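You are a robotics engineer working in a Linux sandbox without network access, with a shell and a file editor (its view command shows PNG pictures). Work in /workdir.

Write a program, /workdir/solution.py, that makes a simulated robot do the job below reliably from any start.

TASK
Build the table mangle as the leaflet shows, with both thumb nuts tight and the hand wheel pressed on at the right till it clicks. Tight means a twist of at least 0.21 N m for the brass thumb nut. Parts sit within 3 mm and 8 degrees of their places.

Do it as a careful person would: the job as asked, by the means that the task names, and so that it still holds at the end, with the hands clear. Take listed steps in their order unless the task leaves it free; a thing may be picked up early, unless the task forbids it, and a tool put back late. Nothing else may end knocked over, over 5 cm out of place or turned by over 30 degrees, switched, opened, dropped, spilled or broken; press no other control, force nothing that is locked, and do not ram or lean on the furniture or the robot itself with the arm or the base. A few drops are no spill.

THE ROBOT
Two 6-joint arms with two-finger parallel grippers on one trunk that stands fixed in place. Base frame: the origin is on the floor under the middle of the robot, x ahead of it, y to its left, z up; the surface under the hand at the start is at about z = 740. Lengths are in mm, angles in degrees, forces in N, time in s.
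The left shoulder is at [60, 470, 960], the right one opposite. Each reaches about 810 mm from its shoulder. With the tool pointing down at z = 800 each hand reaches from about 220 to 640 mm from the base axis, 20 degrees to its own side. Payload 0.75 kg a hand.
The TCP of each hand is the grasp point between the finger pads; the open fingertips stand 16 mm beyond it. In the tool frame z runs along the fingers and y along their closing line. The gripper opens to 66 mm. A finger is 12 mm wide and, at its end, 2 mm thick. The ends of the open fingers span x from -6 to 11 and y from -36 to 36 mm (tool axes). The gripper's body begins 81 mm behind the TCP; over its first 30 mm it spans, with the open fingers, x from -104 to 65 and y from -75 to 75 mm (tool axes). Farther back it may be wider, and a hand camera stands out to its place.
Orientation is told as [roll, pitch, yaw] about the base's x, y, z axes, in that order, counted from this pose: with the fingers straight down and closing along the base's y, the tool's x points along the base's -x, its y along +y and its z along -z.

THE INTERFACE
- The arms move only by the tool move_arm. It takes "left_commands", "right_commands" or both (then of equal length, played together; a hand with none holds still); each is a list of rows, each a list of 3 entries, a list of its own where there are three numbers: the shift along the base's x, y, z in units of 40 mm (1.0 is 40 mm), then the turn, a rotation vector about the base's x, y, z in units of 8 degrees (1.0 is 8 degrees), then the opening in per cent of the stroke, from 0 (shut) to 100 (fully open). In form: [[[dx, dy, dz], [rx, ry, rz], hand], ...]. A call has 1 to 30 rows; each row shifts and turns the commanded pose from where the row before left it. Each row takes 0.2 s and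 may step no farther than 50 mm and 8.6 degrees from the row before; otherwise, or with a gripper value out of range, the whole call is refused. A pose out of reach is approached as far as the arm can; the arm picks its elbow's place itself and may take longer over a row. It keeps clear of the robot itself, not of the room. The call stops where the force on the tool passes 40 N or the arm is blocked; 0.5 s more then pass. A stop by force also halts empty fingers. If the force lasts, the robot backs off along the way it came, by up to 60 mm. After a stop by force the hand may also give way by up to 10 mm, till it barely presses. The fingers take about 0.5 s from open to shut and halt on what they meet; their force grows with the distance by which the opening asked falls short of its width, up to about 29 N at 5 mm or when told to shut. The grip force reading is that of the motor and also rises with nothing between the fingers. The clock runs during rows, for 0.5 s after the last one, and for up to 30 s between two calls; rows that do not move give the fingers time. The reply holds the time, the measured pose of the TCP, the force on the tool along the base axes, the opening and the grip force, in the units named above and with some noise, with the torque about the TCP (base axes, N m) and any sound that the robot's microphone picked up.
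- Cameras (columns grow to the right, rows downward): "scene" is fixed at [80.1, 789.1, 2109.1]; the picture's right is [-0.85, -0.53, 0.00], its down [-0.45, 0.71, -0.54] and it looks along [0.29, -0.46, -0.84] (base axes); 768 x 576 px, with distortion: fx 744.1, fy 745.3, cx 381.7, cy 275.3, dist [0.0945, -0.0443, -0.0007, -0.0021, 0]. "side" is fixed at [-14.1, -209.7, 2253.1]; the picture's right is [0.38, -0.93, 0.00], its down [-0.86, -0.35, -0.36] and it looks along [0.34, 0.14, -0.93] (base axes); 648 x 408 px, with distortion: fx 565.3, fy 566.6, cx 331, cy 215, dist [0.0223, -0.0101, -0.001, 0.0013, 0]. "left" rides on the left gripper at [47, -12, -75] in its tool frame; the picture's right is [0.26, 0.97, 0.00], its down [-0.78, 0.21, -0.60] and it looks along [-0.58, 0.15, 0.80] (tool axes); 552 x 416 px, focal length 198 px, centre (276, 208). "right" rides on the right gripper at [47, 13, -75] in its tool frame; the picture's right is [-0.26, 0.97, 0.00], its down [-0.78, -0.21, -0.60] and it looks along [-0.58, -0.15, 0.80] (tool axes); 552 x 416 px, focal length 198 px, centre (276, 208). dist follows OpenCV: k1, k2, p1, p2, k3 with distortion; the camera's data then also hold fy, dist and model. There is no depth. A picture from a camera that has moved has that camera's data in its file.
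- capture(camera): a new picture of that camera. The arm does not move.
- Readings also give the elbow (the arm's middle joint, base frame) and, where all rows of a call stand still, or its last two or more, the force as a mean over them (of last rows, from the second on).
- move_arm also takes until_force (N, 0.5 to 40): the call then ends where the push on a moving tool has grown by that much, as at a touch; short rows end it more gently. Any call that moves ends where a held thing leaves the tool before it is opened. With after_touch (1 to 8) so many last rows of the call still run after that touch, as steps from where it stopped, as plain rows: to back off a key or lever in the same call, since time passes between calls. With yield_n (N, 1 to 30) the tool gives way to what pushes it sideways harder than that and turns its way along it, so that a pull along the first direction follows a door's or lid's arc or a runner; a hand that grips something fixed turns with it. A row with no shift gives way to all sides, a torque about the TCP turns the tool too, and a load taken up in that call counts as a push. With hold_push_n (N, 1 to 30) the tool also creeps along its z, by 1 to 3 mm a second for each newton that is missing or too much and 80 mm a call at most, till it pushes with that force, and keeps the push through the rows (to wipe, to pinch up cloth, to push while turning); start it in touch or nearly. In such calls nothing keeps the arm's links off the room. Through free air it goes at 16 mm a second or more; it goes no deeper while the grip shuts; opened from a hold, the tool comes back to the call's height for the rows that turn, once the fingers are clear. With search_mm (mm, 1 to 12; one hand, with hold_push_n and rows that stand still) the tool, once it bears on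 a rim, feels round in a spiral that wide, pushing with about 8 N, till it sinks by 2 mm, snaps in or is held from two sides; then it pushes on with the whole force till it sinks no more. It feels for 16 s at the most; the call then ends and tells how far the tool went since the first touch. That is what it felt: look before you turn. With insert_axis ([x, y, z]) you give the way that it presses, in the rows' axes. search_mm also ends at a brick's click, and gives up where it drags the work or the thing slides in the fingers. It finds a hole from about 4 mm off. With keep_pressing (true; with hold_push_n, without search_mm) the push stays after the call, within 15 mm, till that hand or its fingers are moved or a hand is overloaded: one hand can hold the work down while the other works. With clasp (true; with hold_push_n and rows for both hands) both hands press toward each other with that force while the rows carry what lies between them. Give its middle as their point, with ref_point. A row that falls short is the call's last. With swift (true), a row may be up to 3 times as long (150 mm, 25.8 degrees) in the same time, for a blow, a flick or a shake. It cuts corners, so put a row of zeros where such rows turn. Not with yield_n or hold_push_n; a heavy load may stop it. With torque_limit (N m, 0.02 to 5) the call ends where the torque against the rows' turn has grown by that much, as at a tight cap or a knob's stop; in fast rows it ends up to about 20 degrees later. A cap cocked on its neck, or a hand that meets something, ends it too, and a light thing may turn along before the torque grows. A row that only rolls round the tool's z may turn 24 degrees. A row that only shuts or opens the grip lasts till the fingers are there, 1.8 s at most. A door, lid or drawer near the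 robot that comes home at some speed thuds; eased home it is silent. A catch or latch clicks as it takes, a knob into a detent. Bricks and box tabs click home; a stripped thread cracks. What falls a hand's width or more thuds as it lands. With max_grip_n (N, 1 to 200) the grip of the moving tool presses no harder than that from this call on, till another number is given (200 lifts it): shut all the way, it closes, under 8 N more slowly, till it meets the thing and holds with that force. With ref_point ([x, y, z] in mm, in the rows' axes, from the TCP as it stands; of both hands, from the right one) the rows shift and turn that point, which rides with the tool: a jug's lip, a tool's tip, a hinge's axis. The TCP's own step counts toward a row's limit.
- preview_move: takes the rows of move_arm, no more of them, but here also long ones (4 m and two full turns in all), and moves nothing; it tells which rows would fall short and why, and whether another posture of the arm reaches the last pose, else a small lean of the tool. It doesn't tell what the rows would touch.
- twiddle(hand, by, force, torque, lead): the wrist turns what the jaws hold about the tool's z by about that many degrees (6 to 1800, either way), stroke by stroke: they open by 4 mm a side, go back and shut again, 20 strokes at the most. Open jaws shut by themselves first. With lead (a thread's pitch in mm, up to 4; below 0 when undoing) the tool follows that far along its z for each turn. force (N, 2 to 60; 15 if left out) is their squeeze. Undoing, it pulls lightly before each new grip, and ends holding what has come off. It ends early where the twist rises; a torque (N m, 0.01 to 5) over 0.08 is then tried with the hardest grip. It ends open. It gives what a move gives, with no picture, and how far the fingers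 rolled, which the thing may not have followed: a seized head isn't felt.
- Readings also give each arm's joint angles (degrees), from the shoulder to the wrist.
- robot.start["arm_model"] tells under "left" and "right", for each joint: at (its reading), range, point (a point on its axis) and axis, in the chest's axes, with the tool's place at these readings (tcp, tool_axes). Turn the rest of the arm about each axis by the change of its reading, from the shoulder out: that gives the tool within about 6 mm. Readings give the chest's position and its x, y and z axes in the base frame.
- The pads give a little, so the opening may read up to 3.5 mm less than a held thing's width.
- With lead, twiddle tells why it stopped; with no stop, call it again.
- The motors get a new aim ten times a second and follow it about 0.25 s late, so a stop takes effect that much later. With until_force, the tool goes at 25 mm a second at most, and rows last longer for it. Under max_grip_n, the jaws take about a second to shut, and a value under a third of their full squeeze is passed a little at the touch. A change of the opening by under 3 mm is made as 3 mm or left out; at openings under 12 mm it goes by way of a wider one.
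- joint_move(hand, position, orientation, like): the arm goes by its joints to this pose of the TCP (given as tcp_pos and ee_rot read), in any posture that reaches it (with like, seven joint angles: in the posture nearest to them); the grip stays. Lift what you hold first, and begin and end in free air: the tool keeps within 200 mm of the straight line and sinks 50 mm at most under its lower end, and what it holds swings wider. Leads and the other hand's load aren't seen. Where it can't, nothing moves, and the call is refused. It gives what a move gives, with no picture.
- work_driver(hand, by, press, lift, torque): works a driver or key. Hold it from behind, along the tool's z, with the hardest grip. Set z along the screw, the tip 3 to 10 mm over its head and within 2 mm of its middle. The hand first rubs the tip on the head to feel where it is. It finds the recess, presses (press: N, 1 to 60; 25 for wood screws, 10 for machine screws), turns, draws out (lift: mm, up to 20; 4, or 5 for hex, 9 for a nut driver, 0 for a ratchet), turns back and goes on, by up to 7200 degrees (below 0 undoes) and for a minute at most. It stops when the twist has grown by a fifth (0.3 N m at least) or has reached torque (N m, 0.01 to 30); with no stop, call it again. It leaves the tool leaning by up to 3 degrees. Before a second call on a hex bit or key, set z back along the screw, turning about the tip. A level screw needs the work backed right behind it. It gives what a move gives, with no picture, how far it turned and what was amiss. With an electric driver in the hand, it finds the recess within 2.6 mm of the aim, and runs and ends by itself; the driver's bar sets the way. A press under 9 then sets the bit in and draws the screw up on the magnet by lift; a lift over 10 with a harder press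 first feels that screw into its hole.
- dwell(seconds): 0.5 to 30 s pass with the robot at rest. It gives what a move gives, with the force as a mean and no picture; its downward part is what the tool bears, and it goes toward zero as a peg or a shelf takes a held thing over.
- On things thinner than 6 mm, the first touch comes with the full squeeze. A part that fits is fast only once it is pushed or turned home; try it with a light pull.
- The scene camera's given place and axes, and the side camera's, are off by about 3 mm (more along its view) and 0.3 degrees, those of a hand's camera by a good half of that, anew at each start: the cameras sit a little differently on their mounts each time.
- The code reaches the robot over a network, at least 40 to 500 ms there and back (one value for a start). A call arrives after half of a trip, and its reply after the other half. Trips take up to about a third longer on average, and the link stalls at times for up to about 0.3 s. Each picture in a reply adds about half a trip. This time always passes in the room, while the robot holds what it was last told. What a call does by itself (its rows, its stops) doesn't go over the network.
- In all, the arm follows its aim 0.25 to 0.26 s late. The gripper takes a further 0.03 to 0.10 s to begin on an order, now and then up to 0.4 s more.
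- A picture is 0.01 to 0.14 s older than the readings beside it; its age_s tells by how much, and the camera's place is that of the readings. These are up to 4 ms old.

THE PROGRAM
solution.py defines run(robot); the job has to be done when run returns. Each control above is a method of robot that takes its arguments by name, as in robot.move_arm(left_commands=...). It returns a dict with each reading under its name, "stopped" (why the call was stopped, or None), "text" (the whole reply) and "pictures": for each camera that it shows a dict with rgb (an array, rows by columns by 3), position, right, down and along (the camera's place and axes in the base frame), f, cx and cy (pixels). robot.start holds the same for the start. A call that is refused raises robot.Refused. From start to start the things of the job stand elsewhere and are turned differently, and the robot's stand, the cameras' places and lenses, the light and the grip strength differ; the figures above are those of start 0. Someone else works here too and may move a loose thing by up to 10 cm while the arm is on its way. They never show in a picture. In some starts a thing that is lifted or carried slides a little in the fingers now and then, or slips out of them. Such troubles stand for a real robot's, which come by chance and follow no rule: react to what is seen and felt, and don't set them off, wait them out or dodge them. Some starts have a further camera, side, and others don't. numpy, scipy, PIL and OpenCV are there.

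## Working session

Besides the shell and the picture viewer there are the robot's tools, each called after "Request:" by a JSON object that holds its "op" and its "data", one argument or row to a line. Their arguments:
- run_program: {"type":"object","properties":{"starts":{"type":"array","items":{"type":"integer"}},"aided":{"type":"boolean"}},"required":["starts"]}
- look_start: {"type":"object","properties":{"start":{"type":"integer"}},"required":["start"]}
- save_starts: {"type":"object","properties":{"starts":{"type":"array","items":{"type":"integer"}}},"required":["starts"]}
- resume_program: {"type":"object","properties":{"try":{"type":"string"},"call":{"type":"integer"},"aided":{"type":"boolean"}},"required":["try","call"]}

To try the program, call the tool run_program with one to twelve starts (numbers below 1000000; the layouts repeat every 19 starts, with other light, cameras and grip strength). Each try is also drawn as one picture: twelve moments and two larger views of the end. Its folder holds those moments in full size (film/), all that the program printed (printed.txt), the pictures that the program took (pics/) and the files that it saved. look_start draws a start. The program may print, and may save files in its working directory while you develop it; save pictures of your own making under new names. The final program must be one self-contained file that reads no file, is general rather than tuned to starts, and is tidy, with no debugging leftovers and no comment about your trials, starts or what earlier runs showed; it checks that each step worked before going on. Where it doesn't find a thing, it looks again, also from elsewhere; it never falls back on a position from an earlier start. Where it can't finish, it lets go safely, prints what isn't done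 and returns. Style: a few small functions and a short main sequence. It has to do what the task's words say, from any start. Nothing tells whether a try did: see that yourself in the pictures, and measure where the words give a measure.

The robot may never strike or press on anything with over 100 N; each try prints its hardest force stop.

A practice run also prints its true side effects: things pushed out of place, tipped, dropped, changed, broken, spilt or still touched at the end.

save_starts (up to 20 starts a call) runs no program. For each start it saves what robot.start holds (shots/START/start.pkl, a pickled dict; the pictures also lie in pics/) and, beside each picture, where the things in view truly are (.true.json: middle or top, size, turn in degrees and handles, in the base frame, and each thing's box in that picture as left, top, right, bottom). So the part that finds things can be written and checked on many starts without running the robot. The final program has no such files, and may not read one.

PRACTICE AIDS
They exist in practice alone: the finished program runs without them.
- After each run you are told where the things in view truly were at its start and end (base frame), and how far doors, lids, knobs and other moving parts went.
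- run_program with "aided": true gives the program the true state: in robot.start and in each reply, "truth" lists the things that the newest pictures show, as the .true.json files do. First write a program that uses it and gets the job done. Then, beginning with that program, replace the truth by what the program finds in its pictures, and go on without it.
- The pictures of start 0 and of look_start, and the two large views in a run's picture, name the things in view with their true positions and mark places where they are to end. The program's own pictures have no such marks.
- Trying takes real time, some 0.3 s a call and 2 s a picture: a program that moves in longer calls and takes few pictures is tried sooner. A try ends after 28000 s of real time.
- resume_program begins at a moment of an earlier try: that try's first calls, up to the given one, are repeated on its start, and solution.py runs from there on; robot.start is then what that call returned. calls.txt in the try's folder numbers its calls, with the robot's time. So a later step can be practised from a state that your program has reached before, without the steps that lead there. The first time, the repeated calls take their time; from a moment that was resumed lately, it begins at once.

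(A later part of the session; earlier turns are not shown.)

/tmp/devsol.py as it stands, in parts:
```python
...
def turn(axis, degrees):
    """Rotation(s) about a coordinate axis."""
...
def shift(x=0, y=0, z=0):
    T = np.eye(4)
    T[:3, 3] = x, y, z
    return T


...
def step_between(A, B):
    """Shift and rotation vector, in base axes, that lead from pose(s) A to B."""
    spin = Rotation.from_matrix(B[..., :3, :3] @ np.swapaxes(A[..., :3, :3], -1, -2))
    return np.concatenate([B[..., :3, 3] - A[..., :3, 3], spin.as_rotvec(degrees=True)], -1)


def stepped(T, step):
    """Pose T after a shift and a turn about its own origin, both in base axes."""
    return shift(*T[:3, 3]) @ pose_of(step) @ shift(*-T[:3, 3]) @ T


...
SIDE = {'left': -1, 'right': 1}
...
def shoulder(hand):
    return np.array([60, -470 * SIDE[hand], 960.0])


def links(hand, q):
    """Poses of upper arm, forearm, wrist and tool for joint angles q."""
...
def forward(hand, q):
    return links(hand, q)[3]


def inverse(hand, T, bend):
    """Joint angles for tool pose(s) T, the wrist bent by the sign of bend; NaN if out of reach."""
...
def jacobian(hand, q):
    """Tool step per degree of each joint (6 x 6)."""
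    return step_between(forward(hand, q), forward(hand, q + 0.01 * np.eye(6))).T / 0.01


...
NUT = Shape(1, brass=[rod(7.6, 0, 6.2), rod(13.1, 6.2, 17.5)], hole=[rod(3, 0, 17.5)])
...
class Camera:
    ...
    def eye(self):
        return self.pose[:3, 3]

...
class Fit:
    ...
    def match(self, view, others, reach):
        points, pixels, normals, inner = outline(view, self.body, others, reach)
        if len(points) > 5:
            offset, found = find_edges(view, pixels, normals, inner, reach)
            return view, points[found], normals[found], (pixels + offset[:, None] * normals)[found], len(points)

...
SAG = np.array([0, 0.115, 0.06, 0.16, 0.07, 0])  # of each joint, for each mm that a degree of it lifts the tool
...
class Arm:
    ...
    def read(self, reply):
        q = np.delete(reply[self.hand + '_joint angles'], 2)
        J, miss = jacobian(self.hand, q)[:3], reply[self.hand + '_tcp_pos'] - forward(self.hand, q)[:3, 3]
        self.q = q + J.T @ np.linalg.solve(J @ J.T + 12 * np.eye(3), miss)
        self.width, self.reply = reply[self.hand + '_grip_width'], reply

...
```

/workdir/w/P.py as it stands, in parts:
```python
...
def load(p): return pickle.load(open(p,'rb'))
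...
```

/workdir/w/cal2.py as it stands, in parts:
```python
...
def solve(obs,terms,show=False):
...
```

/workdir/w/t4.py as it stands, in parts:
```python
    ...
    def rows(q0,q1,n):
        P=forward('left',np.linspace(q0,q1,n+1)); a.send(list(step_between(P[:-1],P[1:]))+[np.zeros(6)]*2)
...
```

```bash
cd /workdir
cat > /tmp/t.py <<'EOF'
exec(open('/workdir/w/P.py').read())
logs=load('/workdir/runs/029_start20/log.pkl')[1:]+load('/workdir/runs/030_start20/log.pkl')[1:17]+load('/workdir/runs/031_start20/log.pkl')[1:]
h='right'; cmd=None; n=1058; rows=[]
def q_of(r):
    q=np.delete(r[h+'_joint angles'],2); J,miss=jacobian(h,q)[:3],r[h+'_tcp_pos']-forward(h,q)[:3,3]
    return q+J.T@np.linalg.solve(J@J.T+12*np.eye(3),miss)
prev=None
for name,kw,r in logs:
    if 'refused' in r: continue
    n+=1
    if name=='joint_move' and kw['hand']==h:
        cmd=shift(*kw['position']); cmd[:3,:3]=(Rotation.from_euler('xyz',kw['orientation'],degrees=True).as_matrix()@turn(Y,180)[:3,:3])
    elif name=='move_arm' and h+'_commands' in kw and cmd is not None:
        for s,w,o in kw[h+'_commands']: cmd=stepped(cmd,np.r_[np.array(s)*40,np.array(w)*8])
    else: continue
    q=q_of(r); qc=inverse(h,cmd,q[4]); sag=SAG*jacobian(h,q)[2]
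    if prev is not None and n>1105: rows.append((n,len(kw.get(h+'_commands',[])),kw[h+'_commands'][-1][2],*(q-prev)[1:3],*(qc-q-sag),*step_between(forward(h,q),cmd)[:3],*q[1:3]))
    prev=q
R=np.array(rows); pickle.dump(R,open('/tmp/R.pkl','wb'))
sel=(R[:,1]>=11)&(R[:,2]>0)
np.set_printoptions(precision=2,linewidth=200)
print(R[sel][::2]); print(R[-8:]); print(logs[-1][2]['text'])
EOF
python /tmp/t.py
```

```text
[[1107.     11.     60.61   10.91  -19.91    0.01    0.78   -0.34   -0.21    0.09   -0.07    1.03    0.94   15.48   66.5    22.81]
 [1117.     11.     60.61    6.96  -15.8     0.06    1.41   -0.34   -0.79    0.42   -0.62   -0.09    0.5     5.72   66.45   20.49]
 [1129.     11.     60.61    7.78  -16.13   -0.02    2.19   -2.4    -1.03    1.23    0.73    0.27    0.84    9.69   66.77   20.48]
 [1140.     11.     60.61    7.01  -13.89   -0.02    0.94   -1.18   -0.3     0.3     0.44    1.59    1.13   19.38   66.2    22.72]
 [1149.     11.     60.61    6.63  -13.09    0.01    0.76   -0.16    0.02   -0.07   -0.29    1.04    1.01   15.18   65.97   23.1 ]
 [1158.     11.     60.61    6.39  -13.5    -0.06    1.54   -1.68   -0.6     0.58    0.75    1.77    0.76   14.54   65.67   23.4 ]
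 [1169.     11.     60.61    9.01  -19.01   -0.03    0.74    2.02    0.29   -0.42   -1.92   -0.17   -0.55   -0.2    67.71   18.11]
 [1180.     11.     60.61    6.95  -13.67   -0.01    0.91   -0.66   -0.16    0.38    0.21    0.6     1.16   15.91   65.98   23.81]
 [1191.     11.     60.61    6.04  -11.88   -0.04    1.46   -1.5    -0.42    0.62    0.59    1.25    1.24   14.45   65.39   24.9 ]
 [1204.     11.     60.61    7.37  -15.25   -0.04    1.72   -1.1    -0.32    0.73   -0.22    0.08    0.82    8.     66.57   21.28]
 [1216.     11.     60.61    6.76  -11.22    0.02    0.77   -0.53    0.25    0.01   -0.42    0.93    1.77   18.2    65.33   25.27]
 [1227.     11.     60.61    8.13  -17.39   -0.11    0.73    1.83    0.45   -0.33   -1.68    0.25   -1.09    1.48   66.8    20.91]
 [1240.     11.     60.61    6.13  -12.21   -0.07    0.76   -0.06    0.54    0.13   -0.27    0.47    0.92   15.     65.18   24.48]
 [1250.     11.     60.61    7.    -14.73   -0.12    0.57    0.82    0.86   -0.36   -1.41    1.15    0.11   12.08   66.15   22.58]
 [1259.     11.     60.61    7.82  -15.3    -0.15    0.06    1.81    1.21   -0.8    -2.04    1.45   -0.45   12.36   67.     21.6 ]
 [1270.     11.     60.61    7.31  -16.21   -0.09   -0.15    2.58    1.21   -0.96   -2.24    0.57   -0.61    9.56   66.73   20.86]
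 [1280.     11.     60.61    6.3   -12.39   -0.08    0.01    1.28    1.24   -0.48   -1.5     0.45    0.57   16.58   65.37   25.2 ]
 [1289.     11.     60.61    6.37  -12.42   -0.06   -0.39    2.32    1.76   -0.9    -2.34   -0.08    0.46   15.35   65.74   24.3 ]
 [1300.     11.     60.61    7.79  -16.11    0.01   -0.91    4.99    1.93   -1.72   -3.84   -1.47   -0.89    3.14   66.54   21.97]
 [1310.     11.     60.61    6.71  -13.49   -0.21   -0.42    3.47    1.88   -0.94   -3.1    -0.09   -1.9     7.09   65.94   24.12]
 [1319.     11.     60.61    7.93  -17.51   -0.14   -1.38    6.34    2.63   -1.84   -4.85   -1.71   -2.38    0.42   67.07   20.18]]
[[1316.      2.      0.      0.61   -1.01   -0.09   -1.35    4.75    2.16   -1.72   -3.01   -0.4    -1.51   10.92   66.47   23.19]
 [1317.     12.      0.     -7.4    14.72    0.31    0.25    1.21   -2.06    0.02    1.73   -1.08    0.75   13.65   59.07   37.91]
 [1318.      2.     60.61    0.07   -0.21    0.08    0.17    1.41   -1.85   -0.67    1.83    0.37    0.45   13.88   59.14   37.69]
 [1319.     11.     60.61    7.93  -17.51   -0.14   -1.38    6.34    2.63   -1.84   -4.85   -1.71   -2.38    0.42   67.07   20.18]
 [1320.      1.     60.61    1.14   -0.47    0.22   -2.47    7.65    1.94   -2.25   -4.84   -4.57   -0.65    3.87   68.2    19.71]
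 [1321.      1.     60.61   -1.81    3.09    0.09   -2.18    5.06    2.19   -1.66   -3.66   -2.69    0.26   19.25   66.39   22.81]
 [1322.      2.      0.     -0.13   -0.1     0.19   -2.05    5.17    3.19   -1.88   -4.46   -4.09    2.46   18.99   66.26   22.7 ]
 [1323.     12.      0.    -10.48   21.21    2.14    3.44   -3.02   -8.8     5.19   10.07   -3.51    5.36    3.98   55.79   43.91]]
t: 1504.4
left_tcp_pos: [389.3, 470.5, 1201.7]
left_ee_rot: [0.2, -15.3, 0.1]
left_ft_force: [1.0, 0.1, 1.6]
left_wrist_torque: [-0.03, 0.07, -0.01]
left_grip_width: 21.6
left_grip_force: 0.0
left_joint angles: [0.0, -10.2, 0.0, 74.8, -0.2, 100.1, 0.0]
left_elbow: [66.0, 469.8, 1265.8]
right_tcp_pos: [596.7, 45.3, 931.1]
right_ee_rot: [4.6, -60.7, 23.6]
right_ft_force: [-0.7, 0.7, 5.0]
right_wrist_torque: [-0.09, 0.0, -0.44]
right_grip_width: 26.6
right_grip_force: 32.9
right_joint angles: [48.3, 55.8, 0.0, 43.9, -40.4, 26.7, 49.6]
right_elbow: [247.1, -259.9, 1079.0]
right joints allow a turn about the tool's z of: [120.0, -220.0]
chest position: [-0.2, -0.1, 960.0]
chest axes: [[1.0, 0.0001, 0.0002], [-0.0001, 1.0, 0.0001], [-0.0002, -0.0001, 1.0]]
stops so far: 3, the hardest at 44 N
stopped in row 12 (right hand): the force on the tool passed its limit at 44 N (the readings are from after the stop); the commanded pose is now the measured one
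```

```bash
cd /workdir; cat > /tmp/t.py <<'EOF'
exec(open('/workdir/w/P.py').read())
logs=load('/workdir/runs/029_start20/log.pkl')[1:]+load('/workdir/runs/030_start20/log.pkl')[1:17]+load('/workdir/runs/031_start20/log.pkl')[1:]
h='right'
def q_of(r):
    q=np.delete(r[h+'_joint angles'],2); J,miss=jacobian(h,q)[:3],r[h+'_tcp_pos']-forward(h,q)[:3,3]
    return q+J.T@np.linalg.solve(J@J.T+12*np.eye(3),miss)
def go(fs,fr):
    cmd=None; n=1058; rows=[]
    for name,kw,r in logs:
        if 'refused' in r: continue
        n+=1
        if name=='joint_move' and kw['hand']==h:
            cmd=shift(*kw['position']); cmd[:3,:3]=(Rotation.from_euler('xyz',kw['orientation'],degrees=True).as_matrix()@turn(Y,180)[:3,:3])
        elif name=='move_arm' and h+'_commands' in kw and cmd is not None:
            for s,w,o in kw[h+'_commands']: cmd=stepped(cmd,np.r_[fs(np.array(s)*40),fr(np.array(w)*8)])
        else: continue
        if n>1105 and n<1322 and len(kw[h+'_commands'])>=11 and kw[h+'_commands'][-1][2]>0:
            T=forward(h,q_of(r)); W=lambda T:T[:3,3]-199.7*T[:3,2]-shoulder(h)
            rows.append((norm(W(cmd))-norm(W(T)),*step_between(T,cmd)))
    return np.array(rows)
I=lambda x:x
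def rq(k): return lambda x:np.round(x/k)*k
for nm,fs,fr in (('none',I,I),('.4/.08',rq(.4),rq(.08)),('.04/.008',rq(.04),rq(.008)),('.1/.1',rq(.1),rq(.1)),('.1/.01',rq(.1),rq(.01)),('1/.1',rq(1),rq(.1)),('.01/.1',rq(.01),rq(.1))):
    R=go(fs,fr); print(nm,'sd',R.std(0),'sd diff',np.diff(R,axis=0).std(0)/2**.5)
R=go(I,I); print(R[:,0]); print(R[:,4:].T)
EOF
python /tmp/t.py
```

```text
none sd [1.12 0.85 0.99 5.16 0.49 0.2  0.18] sd diff [0.5  0.52 0.78 4.43 0.39 0.2  0.17]
.4/.08 sd [ 3.38  5.69 12.22  5.09  1.73  1.04  0.76] sd diff [0.55 0.59 0.76 4.39 0.38 0.2  0.18]
.04/.008 sd [1.6  1.08 1.27 5.14 0.48 0.22 0.18] sd diff [0.51 0.53 0.79 4.44 0.39 0.2  0.17]
.1/.1 sd [2.07 0.61 0.74 5.2  0.49 0.64 0.71] sd diff [0.56 0.51 0.77 4.42 0.38 0.23 0.18]
.1/.01 sd [0.51 0.61 0.74 5.2  0.48 0.19 0.2 ] sd diff [0.5  0.51 0.77 4.42 0.39 0.2  0.17]
1/.1 sd [ 9.69  3.52 16.51 13.79  0.49  0.64  0.71] sd diff [0.75 0.7  0.98 4.38 0.38 0.23 0.18]
.01/.1 sd [2.61 0.81 0.97 5.15 0.49 0.64 0.71] sd diff [0.56 0.52 0.78 4.43 0.38 0.23 0.18]
[ 0.41  0.34  0.32 -0.08  1.02  0.36  0.8   0.87  0.33  0.67  1.09  0.86 -0.54  0.32  0.62  0.93  1.14  0.92  0.66 -0.3   0.62 -0.06 -0.65  0.16  0.31  0.99 -0.19  0.32 -0.68  0.72 -1.04 -0.56 -0.54
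 -0.91 -1.19 -1.56 -2.69 -2.61 -1.98 -2.19 -3.19]
[[ 0.92  0.1  -0.2   0.57  0.37  0.5   1.29  0.69  1.03  0.64  0.98  0.77 -0.27 -0.3   1.04  0.61  1.02  1.2   0.43  0.72  1.34  0.43 -0.01  0.65  1.32  1.25  1.06  0.92  1.08  1.52  0.77  1.59
   1.44  1.31  1.41  0.62  0.24  0.44  0.67  0.94  0.06]
 [-1.26 -1.13 -1.37 -1.5  -0.99 -1.22 -1.33 -1.29 -1.28 -1.27 -1.   -1.28 -0.92 -0.97 -1.   -1.08 -0.92 -1.18 -0.98 -0.97 -1.5  -0.72 -0.74 -1.3  -0.77 -1.06 -1.24 -1.25 -1.42 -1.13 -1.22 -0.72
  -1.24 -1.29 -1.36 -1.17 -1.21 -1.28 -1.04 -1.19 -1.02]
 [ 0.02  0.52  0.53  0.05  0.45  0.23 -0.08 -0.02  0.    0.28 -0.05  0.42  0.45  0.58  0.1   0.48  0.09  0.1   0.52  0.21  0.13  0.16  0.31  0.24  0.08  0.23  0.18  0.35  0.09  0.28  0.1  -0.05
   0.12  0.08  0.18  0.28  0.3   0.38  0.31  0.34  0.51]]
```

```bash
cd /workdir
cat > w/lagdata.py <<'EOF'
exec(open('/workdir/w/P.py').read())
def q_of(r,h):
    q=np.delete(r[h+'_joint angles'],2); J,miss=jacobian(h,q)[:3],r[h+'_tcp_pos']-forward(h,q)[:3,3]
    return q+J.T@np.linalg.solve(J@J.T+12*np.eye(3),miss)
def calls(logs,tag):
    cmd={h:None for h in SIDE}; prev={}; out=[]; n=0
    for name,kw,r in logs:
        if 'refused' in r: continue
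        n+=1
        if 'left_tcp_pos' not in r: continue
        for h in SIDE:
            q=q_of(r,h); path=None
            if name=='joint_move' and kw['hand']==h:
                cmd[h]=shift(*kw['position']); cmd[h][:3,:3]=(Rotation.from_euler('xyz',kw['orientation'],degrees=True).as_matrix()@turn(Y,180)[:3,:3]); path=[cmd[h]]
            elif name=='move_arm' and h+'_commands' in kw and cmd[h] is not None:
                path=[cmd[h]]
                for s,w,o in kw[h+'_commands']: path.append(stepped(path[-1],np.r_[np.round(np.array(s)*40,1),np.round(np.array(w)*8,2)]))
                cmd[h]=path[-1]
            if r['stopped'] or 'reach' in r['text']: cmd[h]=path=None
            if path is not None and h in prev:
                A=inverse(h,np.array(path),q[4]); A=q+(A-q+180)%360-180
                out.append(dict(tag=tag,n=n,h=h,kind=name,A=A,q0=prev[h],q=q,w=r[h+'_grip_width'],gf=r[h+'_grip_force'],F=np.array(r[h+'_ft_force']),T=np.array(r[h+'_wrist_torque'])))
            prev[h]=q
    return out
if __name__=='__main__':
    D=[]
    for f in sorted(glob.glob('/workdir/runs/*/log.pkl')):
        if int(f.split('/')[3][:3])>=int(sys.argv[1]): D+=calls(load(f),f.split('/')[3])
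    pickle.dump(D,open('/tmp/lag.pkl','wb')); print(len(D),collections.Counter((d['tag'],d['kind']) for d in D))
EOF
python w/lagdata.py 13
cat > /tmp/t.py <<'EOF'
exec(open('/workdir/w/P.py').read())
D=load('/tmp/lag.pkl')
def levers(h,q):
    "dz/dq of elbow, wrist, tcp, and a point 100 mm along tool x, y"
    def pts(q):
        L=links(h,q); return np.stack([L[1][...,2,3],L[2][...,2,3],L[3][...,2,3],100*L[3][...,2,0]],-1)
    return (pts(q+.01*np.eye(6))-pts(q))/.01
for d in D: d['L']=levers(d['h'],d['q']); d['W']=(3.75 if 37<d['w']<41 and d['gf']>15 else 0)
for kind in ('move_arm','joint_move'):
  print(kind)
  for j in range(6):
    X=[];y=[]
    for d in D:
        if d['kind']!=kind or np.isnan(d['A']).any() or d['q'][2]<32 or abs(d['q'][4])<15 or d['gf']>5 and not d['W']: continue
        mv=d['q'][j]-d['q0'][j]; s=np.sign(mv)
        if abs(mv)<.5: continue
        if kind=='move_arm' and (np.diff(d['A'][:,j])*s<-.05).any(): continue
        L=d['L'][j]; g=np.r_[L,L[2]*d['W']]; t=abs(L[0]*9.5*0+0)
        tau=abs(np.dot([9.5,6.9,3.7+d['W']],L[:3]))*.0573
        X.append([*g,s,s*tau,1]); y.append(d['A'][-1,j]-d['q'][j])
    X=np.array(X);y=np.array(y)
    r=least_squares(lambda p:np.r_[X@p-y,p*1e-2],np.zeros(X.shape[1]),loss='soft_l1',f_scale=.15); res=X@r.x-y
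    np.set_printoptions(precision=3); print(j,len(y),r.x,'mad',round(1.48*np.median(abs(res)),3),'sd',res.std().round(3))
EOF
python /tmp/t.py
```

```text
1158 Counter({('026_start20', 'move_arm'): 507, ('028_start20', 'move_arm'): 84, ('019_start20', 'move_arm'): 78, ('020_start20', 'joint_move'): 64, ('023_start20', 'move_arm'): 57, ('021_start20', 'move_arm'): 52, ('026_start20', 'joint_move'): 48, ('020_start20', 'move_arm'): 40, ('017_start20', 'joint_move'): 38, ('022_start20', 'joint_move'): 34, ('027_start20', 'move_arm'): 27, ('028_start20', 'joint_move'): 23, ('016_start20', 'joint_move'): 22, ('023_start20', 'joint_move'): 19, ('021_start20', 'joint_move'): 18, ('029_start20', 'move_arm'): 16, ('019_start20', 'joint_move'): 10, ('029_start20', 'joint_move'): 8, ('018_start20', 'joint_move'): 6, ('018_start20', 'move_arm'): 3, ('027_start20', 'joint_move'): 2, ('017_start20', 'move_arm'): 1, ('024_start20', 'joint_move'): 1})
move_arm
0 54 [ 0.     0.     0.     0.     0.     0.105  0.    -0.015] mad 0.086 sd 0.096
1 119 [ 0.088  0.097 -0.024  0.014  0.013  0.43   0.066 -0.334] mad 0.108 sd 0.134
2 188 [ 0.     0.068 -0.006  0.074  0.015  0.408  0.018 -0.082] mad 0.292 sd 0.353
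3 101 [ 0.     0.     0.074 -0.141  0.096  0.167 -0.105 -0.019] mad 0.257 sd 0.265
4 237 [ 0.     0.     0.063 -0.108  0.004  0.244 -0.2   -0.069] mad 0.258 sd 0.274
5 140 [0.    0.    0.    0.094 0.    0.062 0.    0.057] mad 0.235 sd 0.315
joint_move
0 123 [ 0.     0.     0.     0.     0.     0.05   0.    -0.003] mad 0.112 sd 0.145
1 149 [ 0.031  0.095  0.033 -0.001  0.006  0.221  0.088 -0.023] mad 0.096 sd 0.102
2 161 [ 0.     0.031  0.033  0.018  0.006  0.203  0.096 -0.029] mad 0.159 sd 0.195
3 140 [ 0.     0.     0.132 -0.111  0.075  0.09   0.555 -0.02 ] mad 0.225 sd 0.318
4 145 [ 0.     0.     0.071 -0.032 -0.09   0.235  0.047 -0.065] mad 0.195 sd 0.214
5 144 [ 0.     0.     0.    -0.023 -0.     0.195  0.     0.076] mad 0.325 sd 0.33
```

```bash
cd /workdir; cat > /tmp/t.py <<'EOF'
exec(open('/workdir/w/P.py').read())
D=load('/tmp/lag.pkl')
def levers(h,q):
    def pts(q):
        L=links(h,q); return np.stack([L[1][...,2,3],L[2][...,2,3],L[3][...,2,3]],-1)
    return np.degrees((pts(q+.01*np.eye(6))-pts(q))/.01)/1000
for d in D: d['L']=levers(d['h'],d['q']); d['W']=(3.75 if 37<d['w']<41 and d['gf']>15 else 0)
np.set_printoptions(precision=3)
for m in ([9.5,6.9,3.7],[5,10,3],[7,8,3]):
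  print(m); P=[]
  for j in range(6):
    X=[];y=[];I=[]
    for i,d in enumerate(D):
        if np.isnan(d['A']).any() or d['q'][2]<32 or abs(d['q'][4])<15 or d['gf']>5 and not d['W']: continue
        mv=d['q'][j]-d['q0'][j]; s=np.sign(mv)
        if abs(mv)<.6: continue
        if d['kind']=='move_arm' and (np.diff(d['A'][:,j])*s<-.05).any(): continue
        tau=d['L'][j]@(np.array(m)+[0,0,d['W']])
        X.append([tau,s,s*abs(tau) if j in(1,2) else 0]); y.append(d['A'][-1,j]-d['q'][j]); I.append(i)
    X=np.array(X);y=np.array(y)
    r=least_squares(lambda p:np.r_[X@p-y,p*1e-2],np.zeros(X.shape[1]),loss='soft_l1',f_scale=.15); res=X@r.x-y
    W=np.array([D[i]['W'] for i in I])>0; hh=np.array([D[i]['h']=='left' for i in I]); K=np.array([D[i]['kind']=='move_arm' for i in I])
    print(j,len(y),r.x,'mad',round(1.48*np.median(abs(res)),3),'sd',res.std().round(3),'loaded',[np.median(res[W&(X[:,1]==s)]).round(2) for s in(1,-1)],'left',[np.median(res[hh&(X[:,1]==s)]).round(2) for s in(1,-1)],'right',[np.median(res[~hh&(X[:,1]==s)]).round(2) for s in(1,-1)],'rows',[np.median(res[K&(X[:,1]==s)]).round(2) for s in(1,-1)])
    for i,e in zip(I,res): D[i].setdefault('res',{})[j]=e
  E=np.array([jacobian(d['h'],d['q'])[:3]@[d['res'].get(j,0) for j in range(6)] for d in D if {1,2,4}<=set(d.get('res',{}))])
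  print('cart',len(E),1.48*np.median(abs(E),0),E.std(0))
EOF
python /tmp/t.py 2>&1 | sed 's/np.float64//g'
```

```text
[9.5, 6.9, 3.7]
0 173 [0.    0.067 0.   ] mad 0.114 sd 0.136 loaded [(0.05), (0.04)] left [(-0.01), (0.0)] right [(-0.0), (0.01)] rows [(-0.04), (0.04)]
1 259 [0.171 0.29  0.082] mad 0.123 sd 0.133 loaded [(0.11), (0.06)] left [(0.01), (-0.0)] right [(-0.03), (0.05)] rows [(-0.02), (-0.01)]
2 322 [ 0.136  0.486 -0.004] mad 0.225 sd 0.318 loaded [(0.14), (0.19)] left [(0.01), (-0.03)] right [(-0.12), (-0.02)] rows [(0.05), (-0.02)]
3 219 [0.533 0.192 0.   ] mad 0.277 sd 0.325 loaded [(0.04), (-0.12)] left [(0.04), (-0.01)] right [(-0.09), (0.09)] rows [(0.07), (-0.09)]
4 344 [0.396 0.201 0.   ] mad 0.249 sd 0.265 loaded [(0.08), (-0.06)] left [(0.06), (0.04)] right [(0.01), (0.07)] rows [(0.09), (-0.04)]
5 248 [0.   0.14 0.  ] mad 0.318 sd 0.337 loaded [(0.04), (-0.16)] left [(-0.03), (-0.11)] right [(-0.18), (0.04)] rows [(0.01), (-0.15)]
cart 163 [0.655 0.626 0.874] [0.771 0.898 0.967]
[5, 10, 3]
0 173 [0.    0.067 0.   ] mad 0.114 sd 0.136 loaded [(0.05), (0.04)] left [(-0.01), (0.0)] right [(-0.0), (0.01)] rows [(-0.04), (0.04)]
1 259 [0.168 0.2   0.091] mad 0.113 sd 0.126 loaded [(0.14), (0.06)] left [(-0.0), (-0.01)] right [(-0.03), (0.01)] rows [(-0.01), (0.02)]
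2 322 [ 0.116  0.495 -0.006] mad 0.219 sd 0.321 loaded [(0.15), (0.21)] left [(0.0), (-0.03)] right [(-0.11), (-0.02)] rows [(0.06), (-0.01)]
3 219 [0.629 0.193 0.   ] mad 0.278 sd 0.325 loaded [(0.03), (-0.11)] left [(0.04), (0.0)] right [(-0.09), (0.09)] rows [(0.06), (-0.09)]
4 344 [0.459 0.201 0.   ] mad 0.25 sd 0.266 loaded [(0.08), (-0.06)] left [(0.05), (0.03)] right [(0.01), (0.07)] rows [(0.08), (-0.05)]
5 248 [0.   0.14 0.  ] mad 0.318 sd 0.337 loaded [(0.04), (-0.16)] left [(-0.03), (-0.11)] right [(-0.18), (0.04)] rows [(0.01), (-0.15)]
cart 163 [0.635 0.625 0.833] [0.752 0.895 1.008]
[7, 8, 3]
0 173 [0.    0.067 0.   ] mad 0.114 sd 0.136 loaded [(0.05), (0.04)] left [(-0.01), (0.0)] right [(-0.0), (0.01)] rows [(-0.04), (0.04)]
1 259 [0.18  0.264 0.089] mad 0.113 sd 0.126 loaded [(0.11), (0.04)] left [(0.01), (-0.0)] right [(-0.02), (0.04)] rows [(-0.01), (0.0)]
2 322 [ 0.134  0.492 -0.006] mad 0.224 sd 0.318 loaded [(0.14), (0.19)] left [(0.01), (-0.04)] right [(-0.11), (-0.02)] rows [(0.05), (-0.02)]
3 219 [0.629 0.193 0.   ] mad 0.278 sd 0.325 loaded [(0.03), (-0.11)] left [(0.04), (0.0)] right [(-0.09), (0.09)] rows [(0.06), (-0.09)]
4 344 [0.459 0.201 0.   ] mad 0.25 sd 0.266 loaded [(0.08), (-0.06)] left [(0.05), (0.03)] right [(0.01), (0.07)] rows [(0.08), (-0.05)]
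5 248 [0.   0.14 0.  ] mad 0.318 sd 0.337 loaded [(0.04), (-0.16)] left [(-0.03), (-0.11)] right [(-0.18), (0.04)] rows [(0.01), (-0.15)]
cart 163 [0.625 0.636 0.785] [0.757 0.894 0.92 ]
```

```bash
cd /workdir; cp -r src /tmp/src_ctx7a; python - <<'EOF'
import pickle,glob,re,collections
C=collections.Counter()
for f in sorted(glob.glob('/workdir/runs/*/log.pkl')):
    for name,kw,r in pickle.load(open(f,'rb')):
        if 'refused' in r: C['REF '+re.sub(r'-?[\d.]+','#',r['refused'])[:200]]+=1; continue
        for l in r.get('text','').split('\n'):
            if not re.match(r'(left|right)[_ ](tcp|ee|ft|wrist|grip|joint|elbow|mean)|t:|chest|stops',l): C[name[:7]+(' S ' if r.get('stopped') else ' - ')+re.sub(r'-?[\d.]+','#',l)[:230]]+=1
for k,v in C.most_common(): print(v,k)
EOF
grep -n "learn\|wound\|\.band\|feel_friction\|\.give(" src/[g-z]*.py w/hooks.py
```

```text
src/g_parts.py:13:        self.clearness = 0.75 if shape is PAN else 1
src/h_cell.py:210:        """Finds the frame and learns from it how far the arms' readings are off."""
src/h_cell.py:215:            arm.feel_friction()
src/j_find.py:38:        if best.score + 0.3 * colour > 0.65 * part.clearness:
src/k_hand.py:18:    if fit.score < 0.42 * part.clearness:
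src/k_hand.py:35:    if fit.score > 0.35 * part.clearness:
src/k_hand.py:73:    arm.drive([arm.q], learn=False)
src/k_hand.py:132:    """Brings the load to the gate in small steps, so that the joints stay wound the same way."""
src/k_hand.py:153:        arm.drive([arm.joints(stepped(end, back * aim / length) @ inv(part.in_tool))], learn=False)
src/k_hand.py:162:    arm.glide(shift(*back * axis) @ arm.tool(), 6, learn=False)
w/hooks.py:63:    c=Cell(robot); c.parts=make_parts(); c.find_frame(); say('frame',xyz(c.frame.pose),len(c.sightings),[a.errors for a in c.arms.values()],[a.band*10 for a in c.arms.values()]); del SHEET[:]Traceback (most recent call last):
  File "<stdin>", line 4, in <module>
ValueError: too many values to unpack (expected 3)
```

```bash
cd /workdir; python - <<'EOF'
import pickle,glob,re,collections
C=collections.Counter()
for f in sorted(glob.glob('/workdir/runs/*/log.pkl'))[3:]:
  try:
    for name,kw,r in pickle.load(open(f,'rb')):
        if 'refused' in r: C['REF '+re.sub(r'-?[\d.]+','#',r['refused'])[:200]]+=1; continue
        for l in r.get('text','').split('\n'):
            if not re.match(r'(left|right)[_ ](tcp|ee|ft|wrist|grip|joint|elbow|mean)|t:|chest|stops',l): C[name[:7]+(' S ' if r.get('stopped') else ' - ')+re.sub(r'-?[\d.]+','#',l)[:230]]+=1
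  except ValueError: pass
for k,v in C.most_common(): print(v,k)
EOF
```

```text
434 capture - taken
7 move_ar - left hand out of reach, approached as far as the arm can: row # (row #: the arm is stretched; short by # mm and # degrees)
7 start - taken
6 joint_m S stopped (left hand): the arm was blocked; the commanded pose is now the measured one
4 move_ar S stopped in row # (left hand): the arm was blocked; the commanded pose is now the measured one
3 move_ar - left hand out of reach, approached as far as the arm can: row # (row #: the arm can't take that pose from this posture; short by # mm and # degrees)
2 move_ar S stopped in row # (left hand): the force on the tool passed its limit at # N (the readings are from after the stop); the commanded pose is now the measured one
2 REF it found no way there; nothing moved
1 move_ar - right hand out of reach, approached as far as the arm can: row # (row #: the arm is stretched; short by # mm and # degrees)
1 dwell S stopped (left hand): the arm was blocked; the commanded pose is now the measured one
1 joint_m S stopped (left hand): the force on the tool passed its limit at # N (the readings are from after the stop); the commanded pose is now the measured one
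1 move_ar S stopped in row # (right hand): the force on the tool passed its limit at # N (the readings are from after the stop); the commanded pose is now the measured one
```

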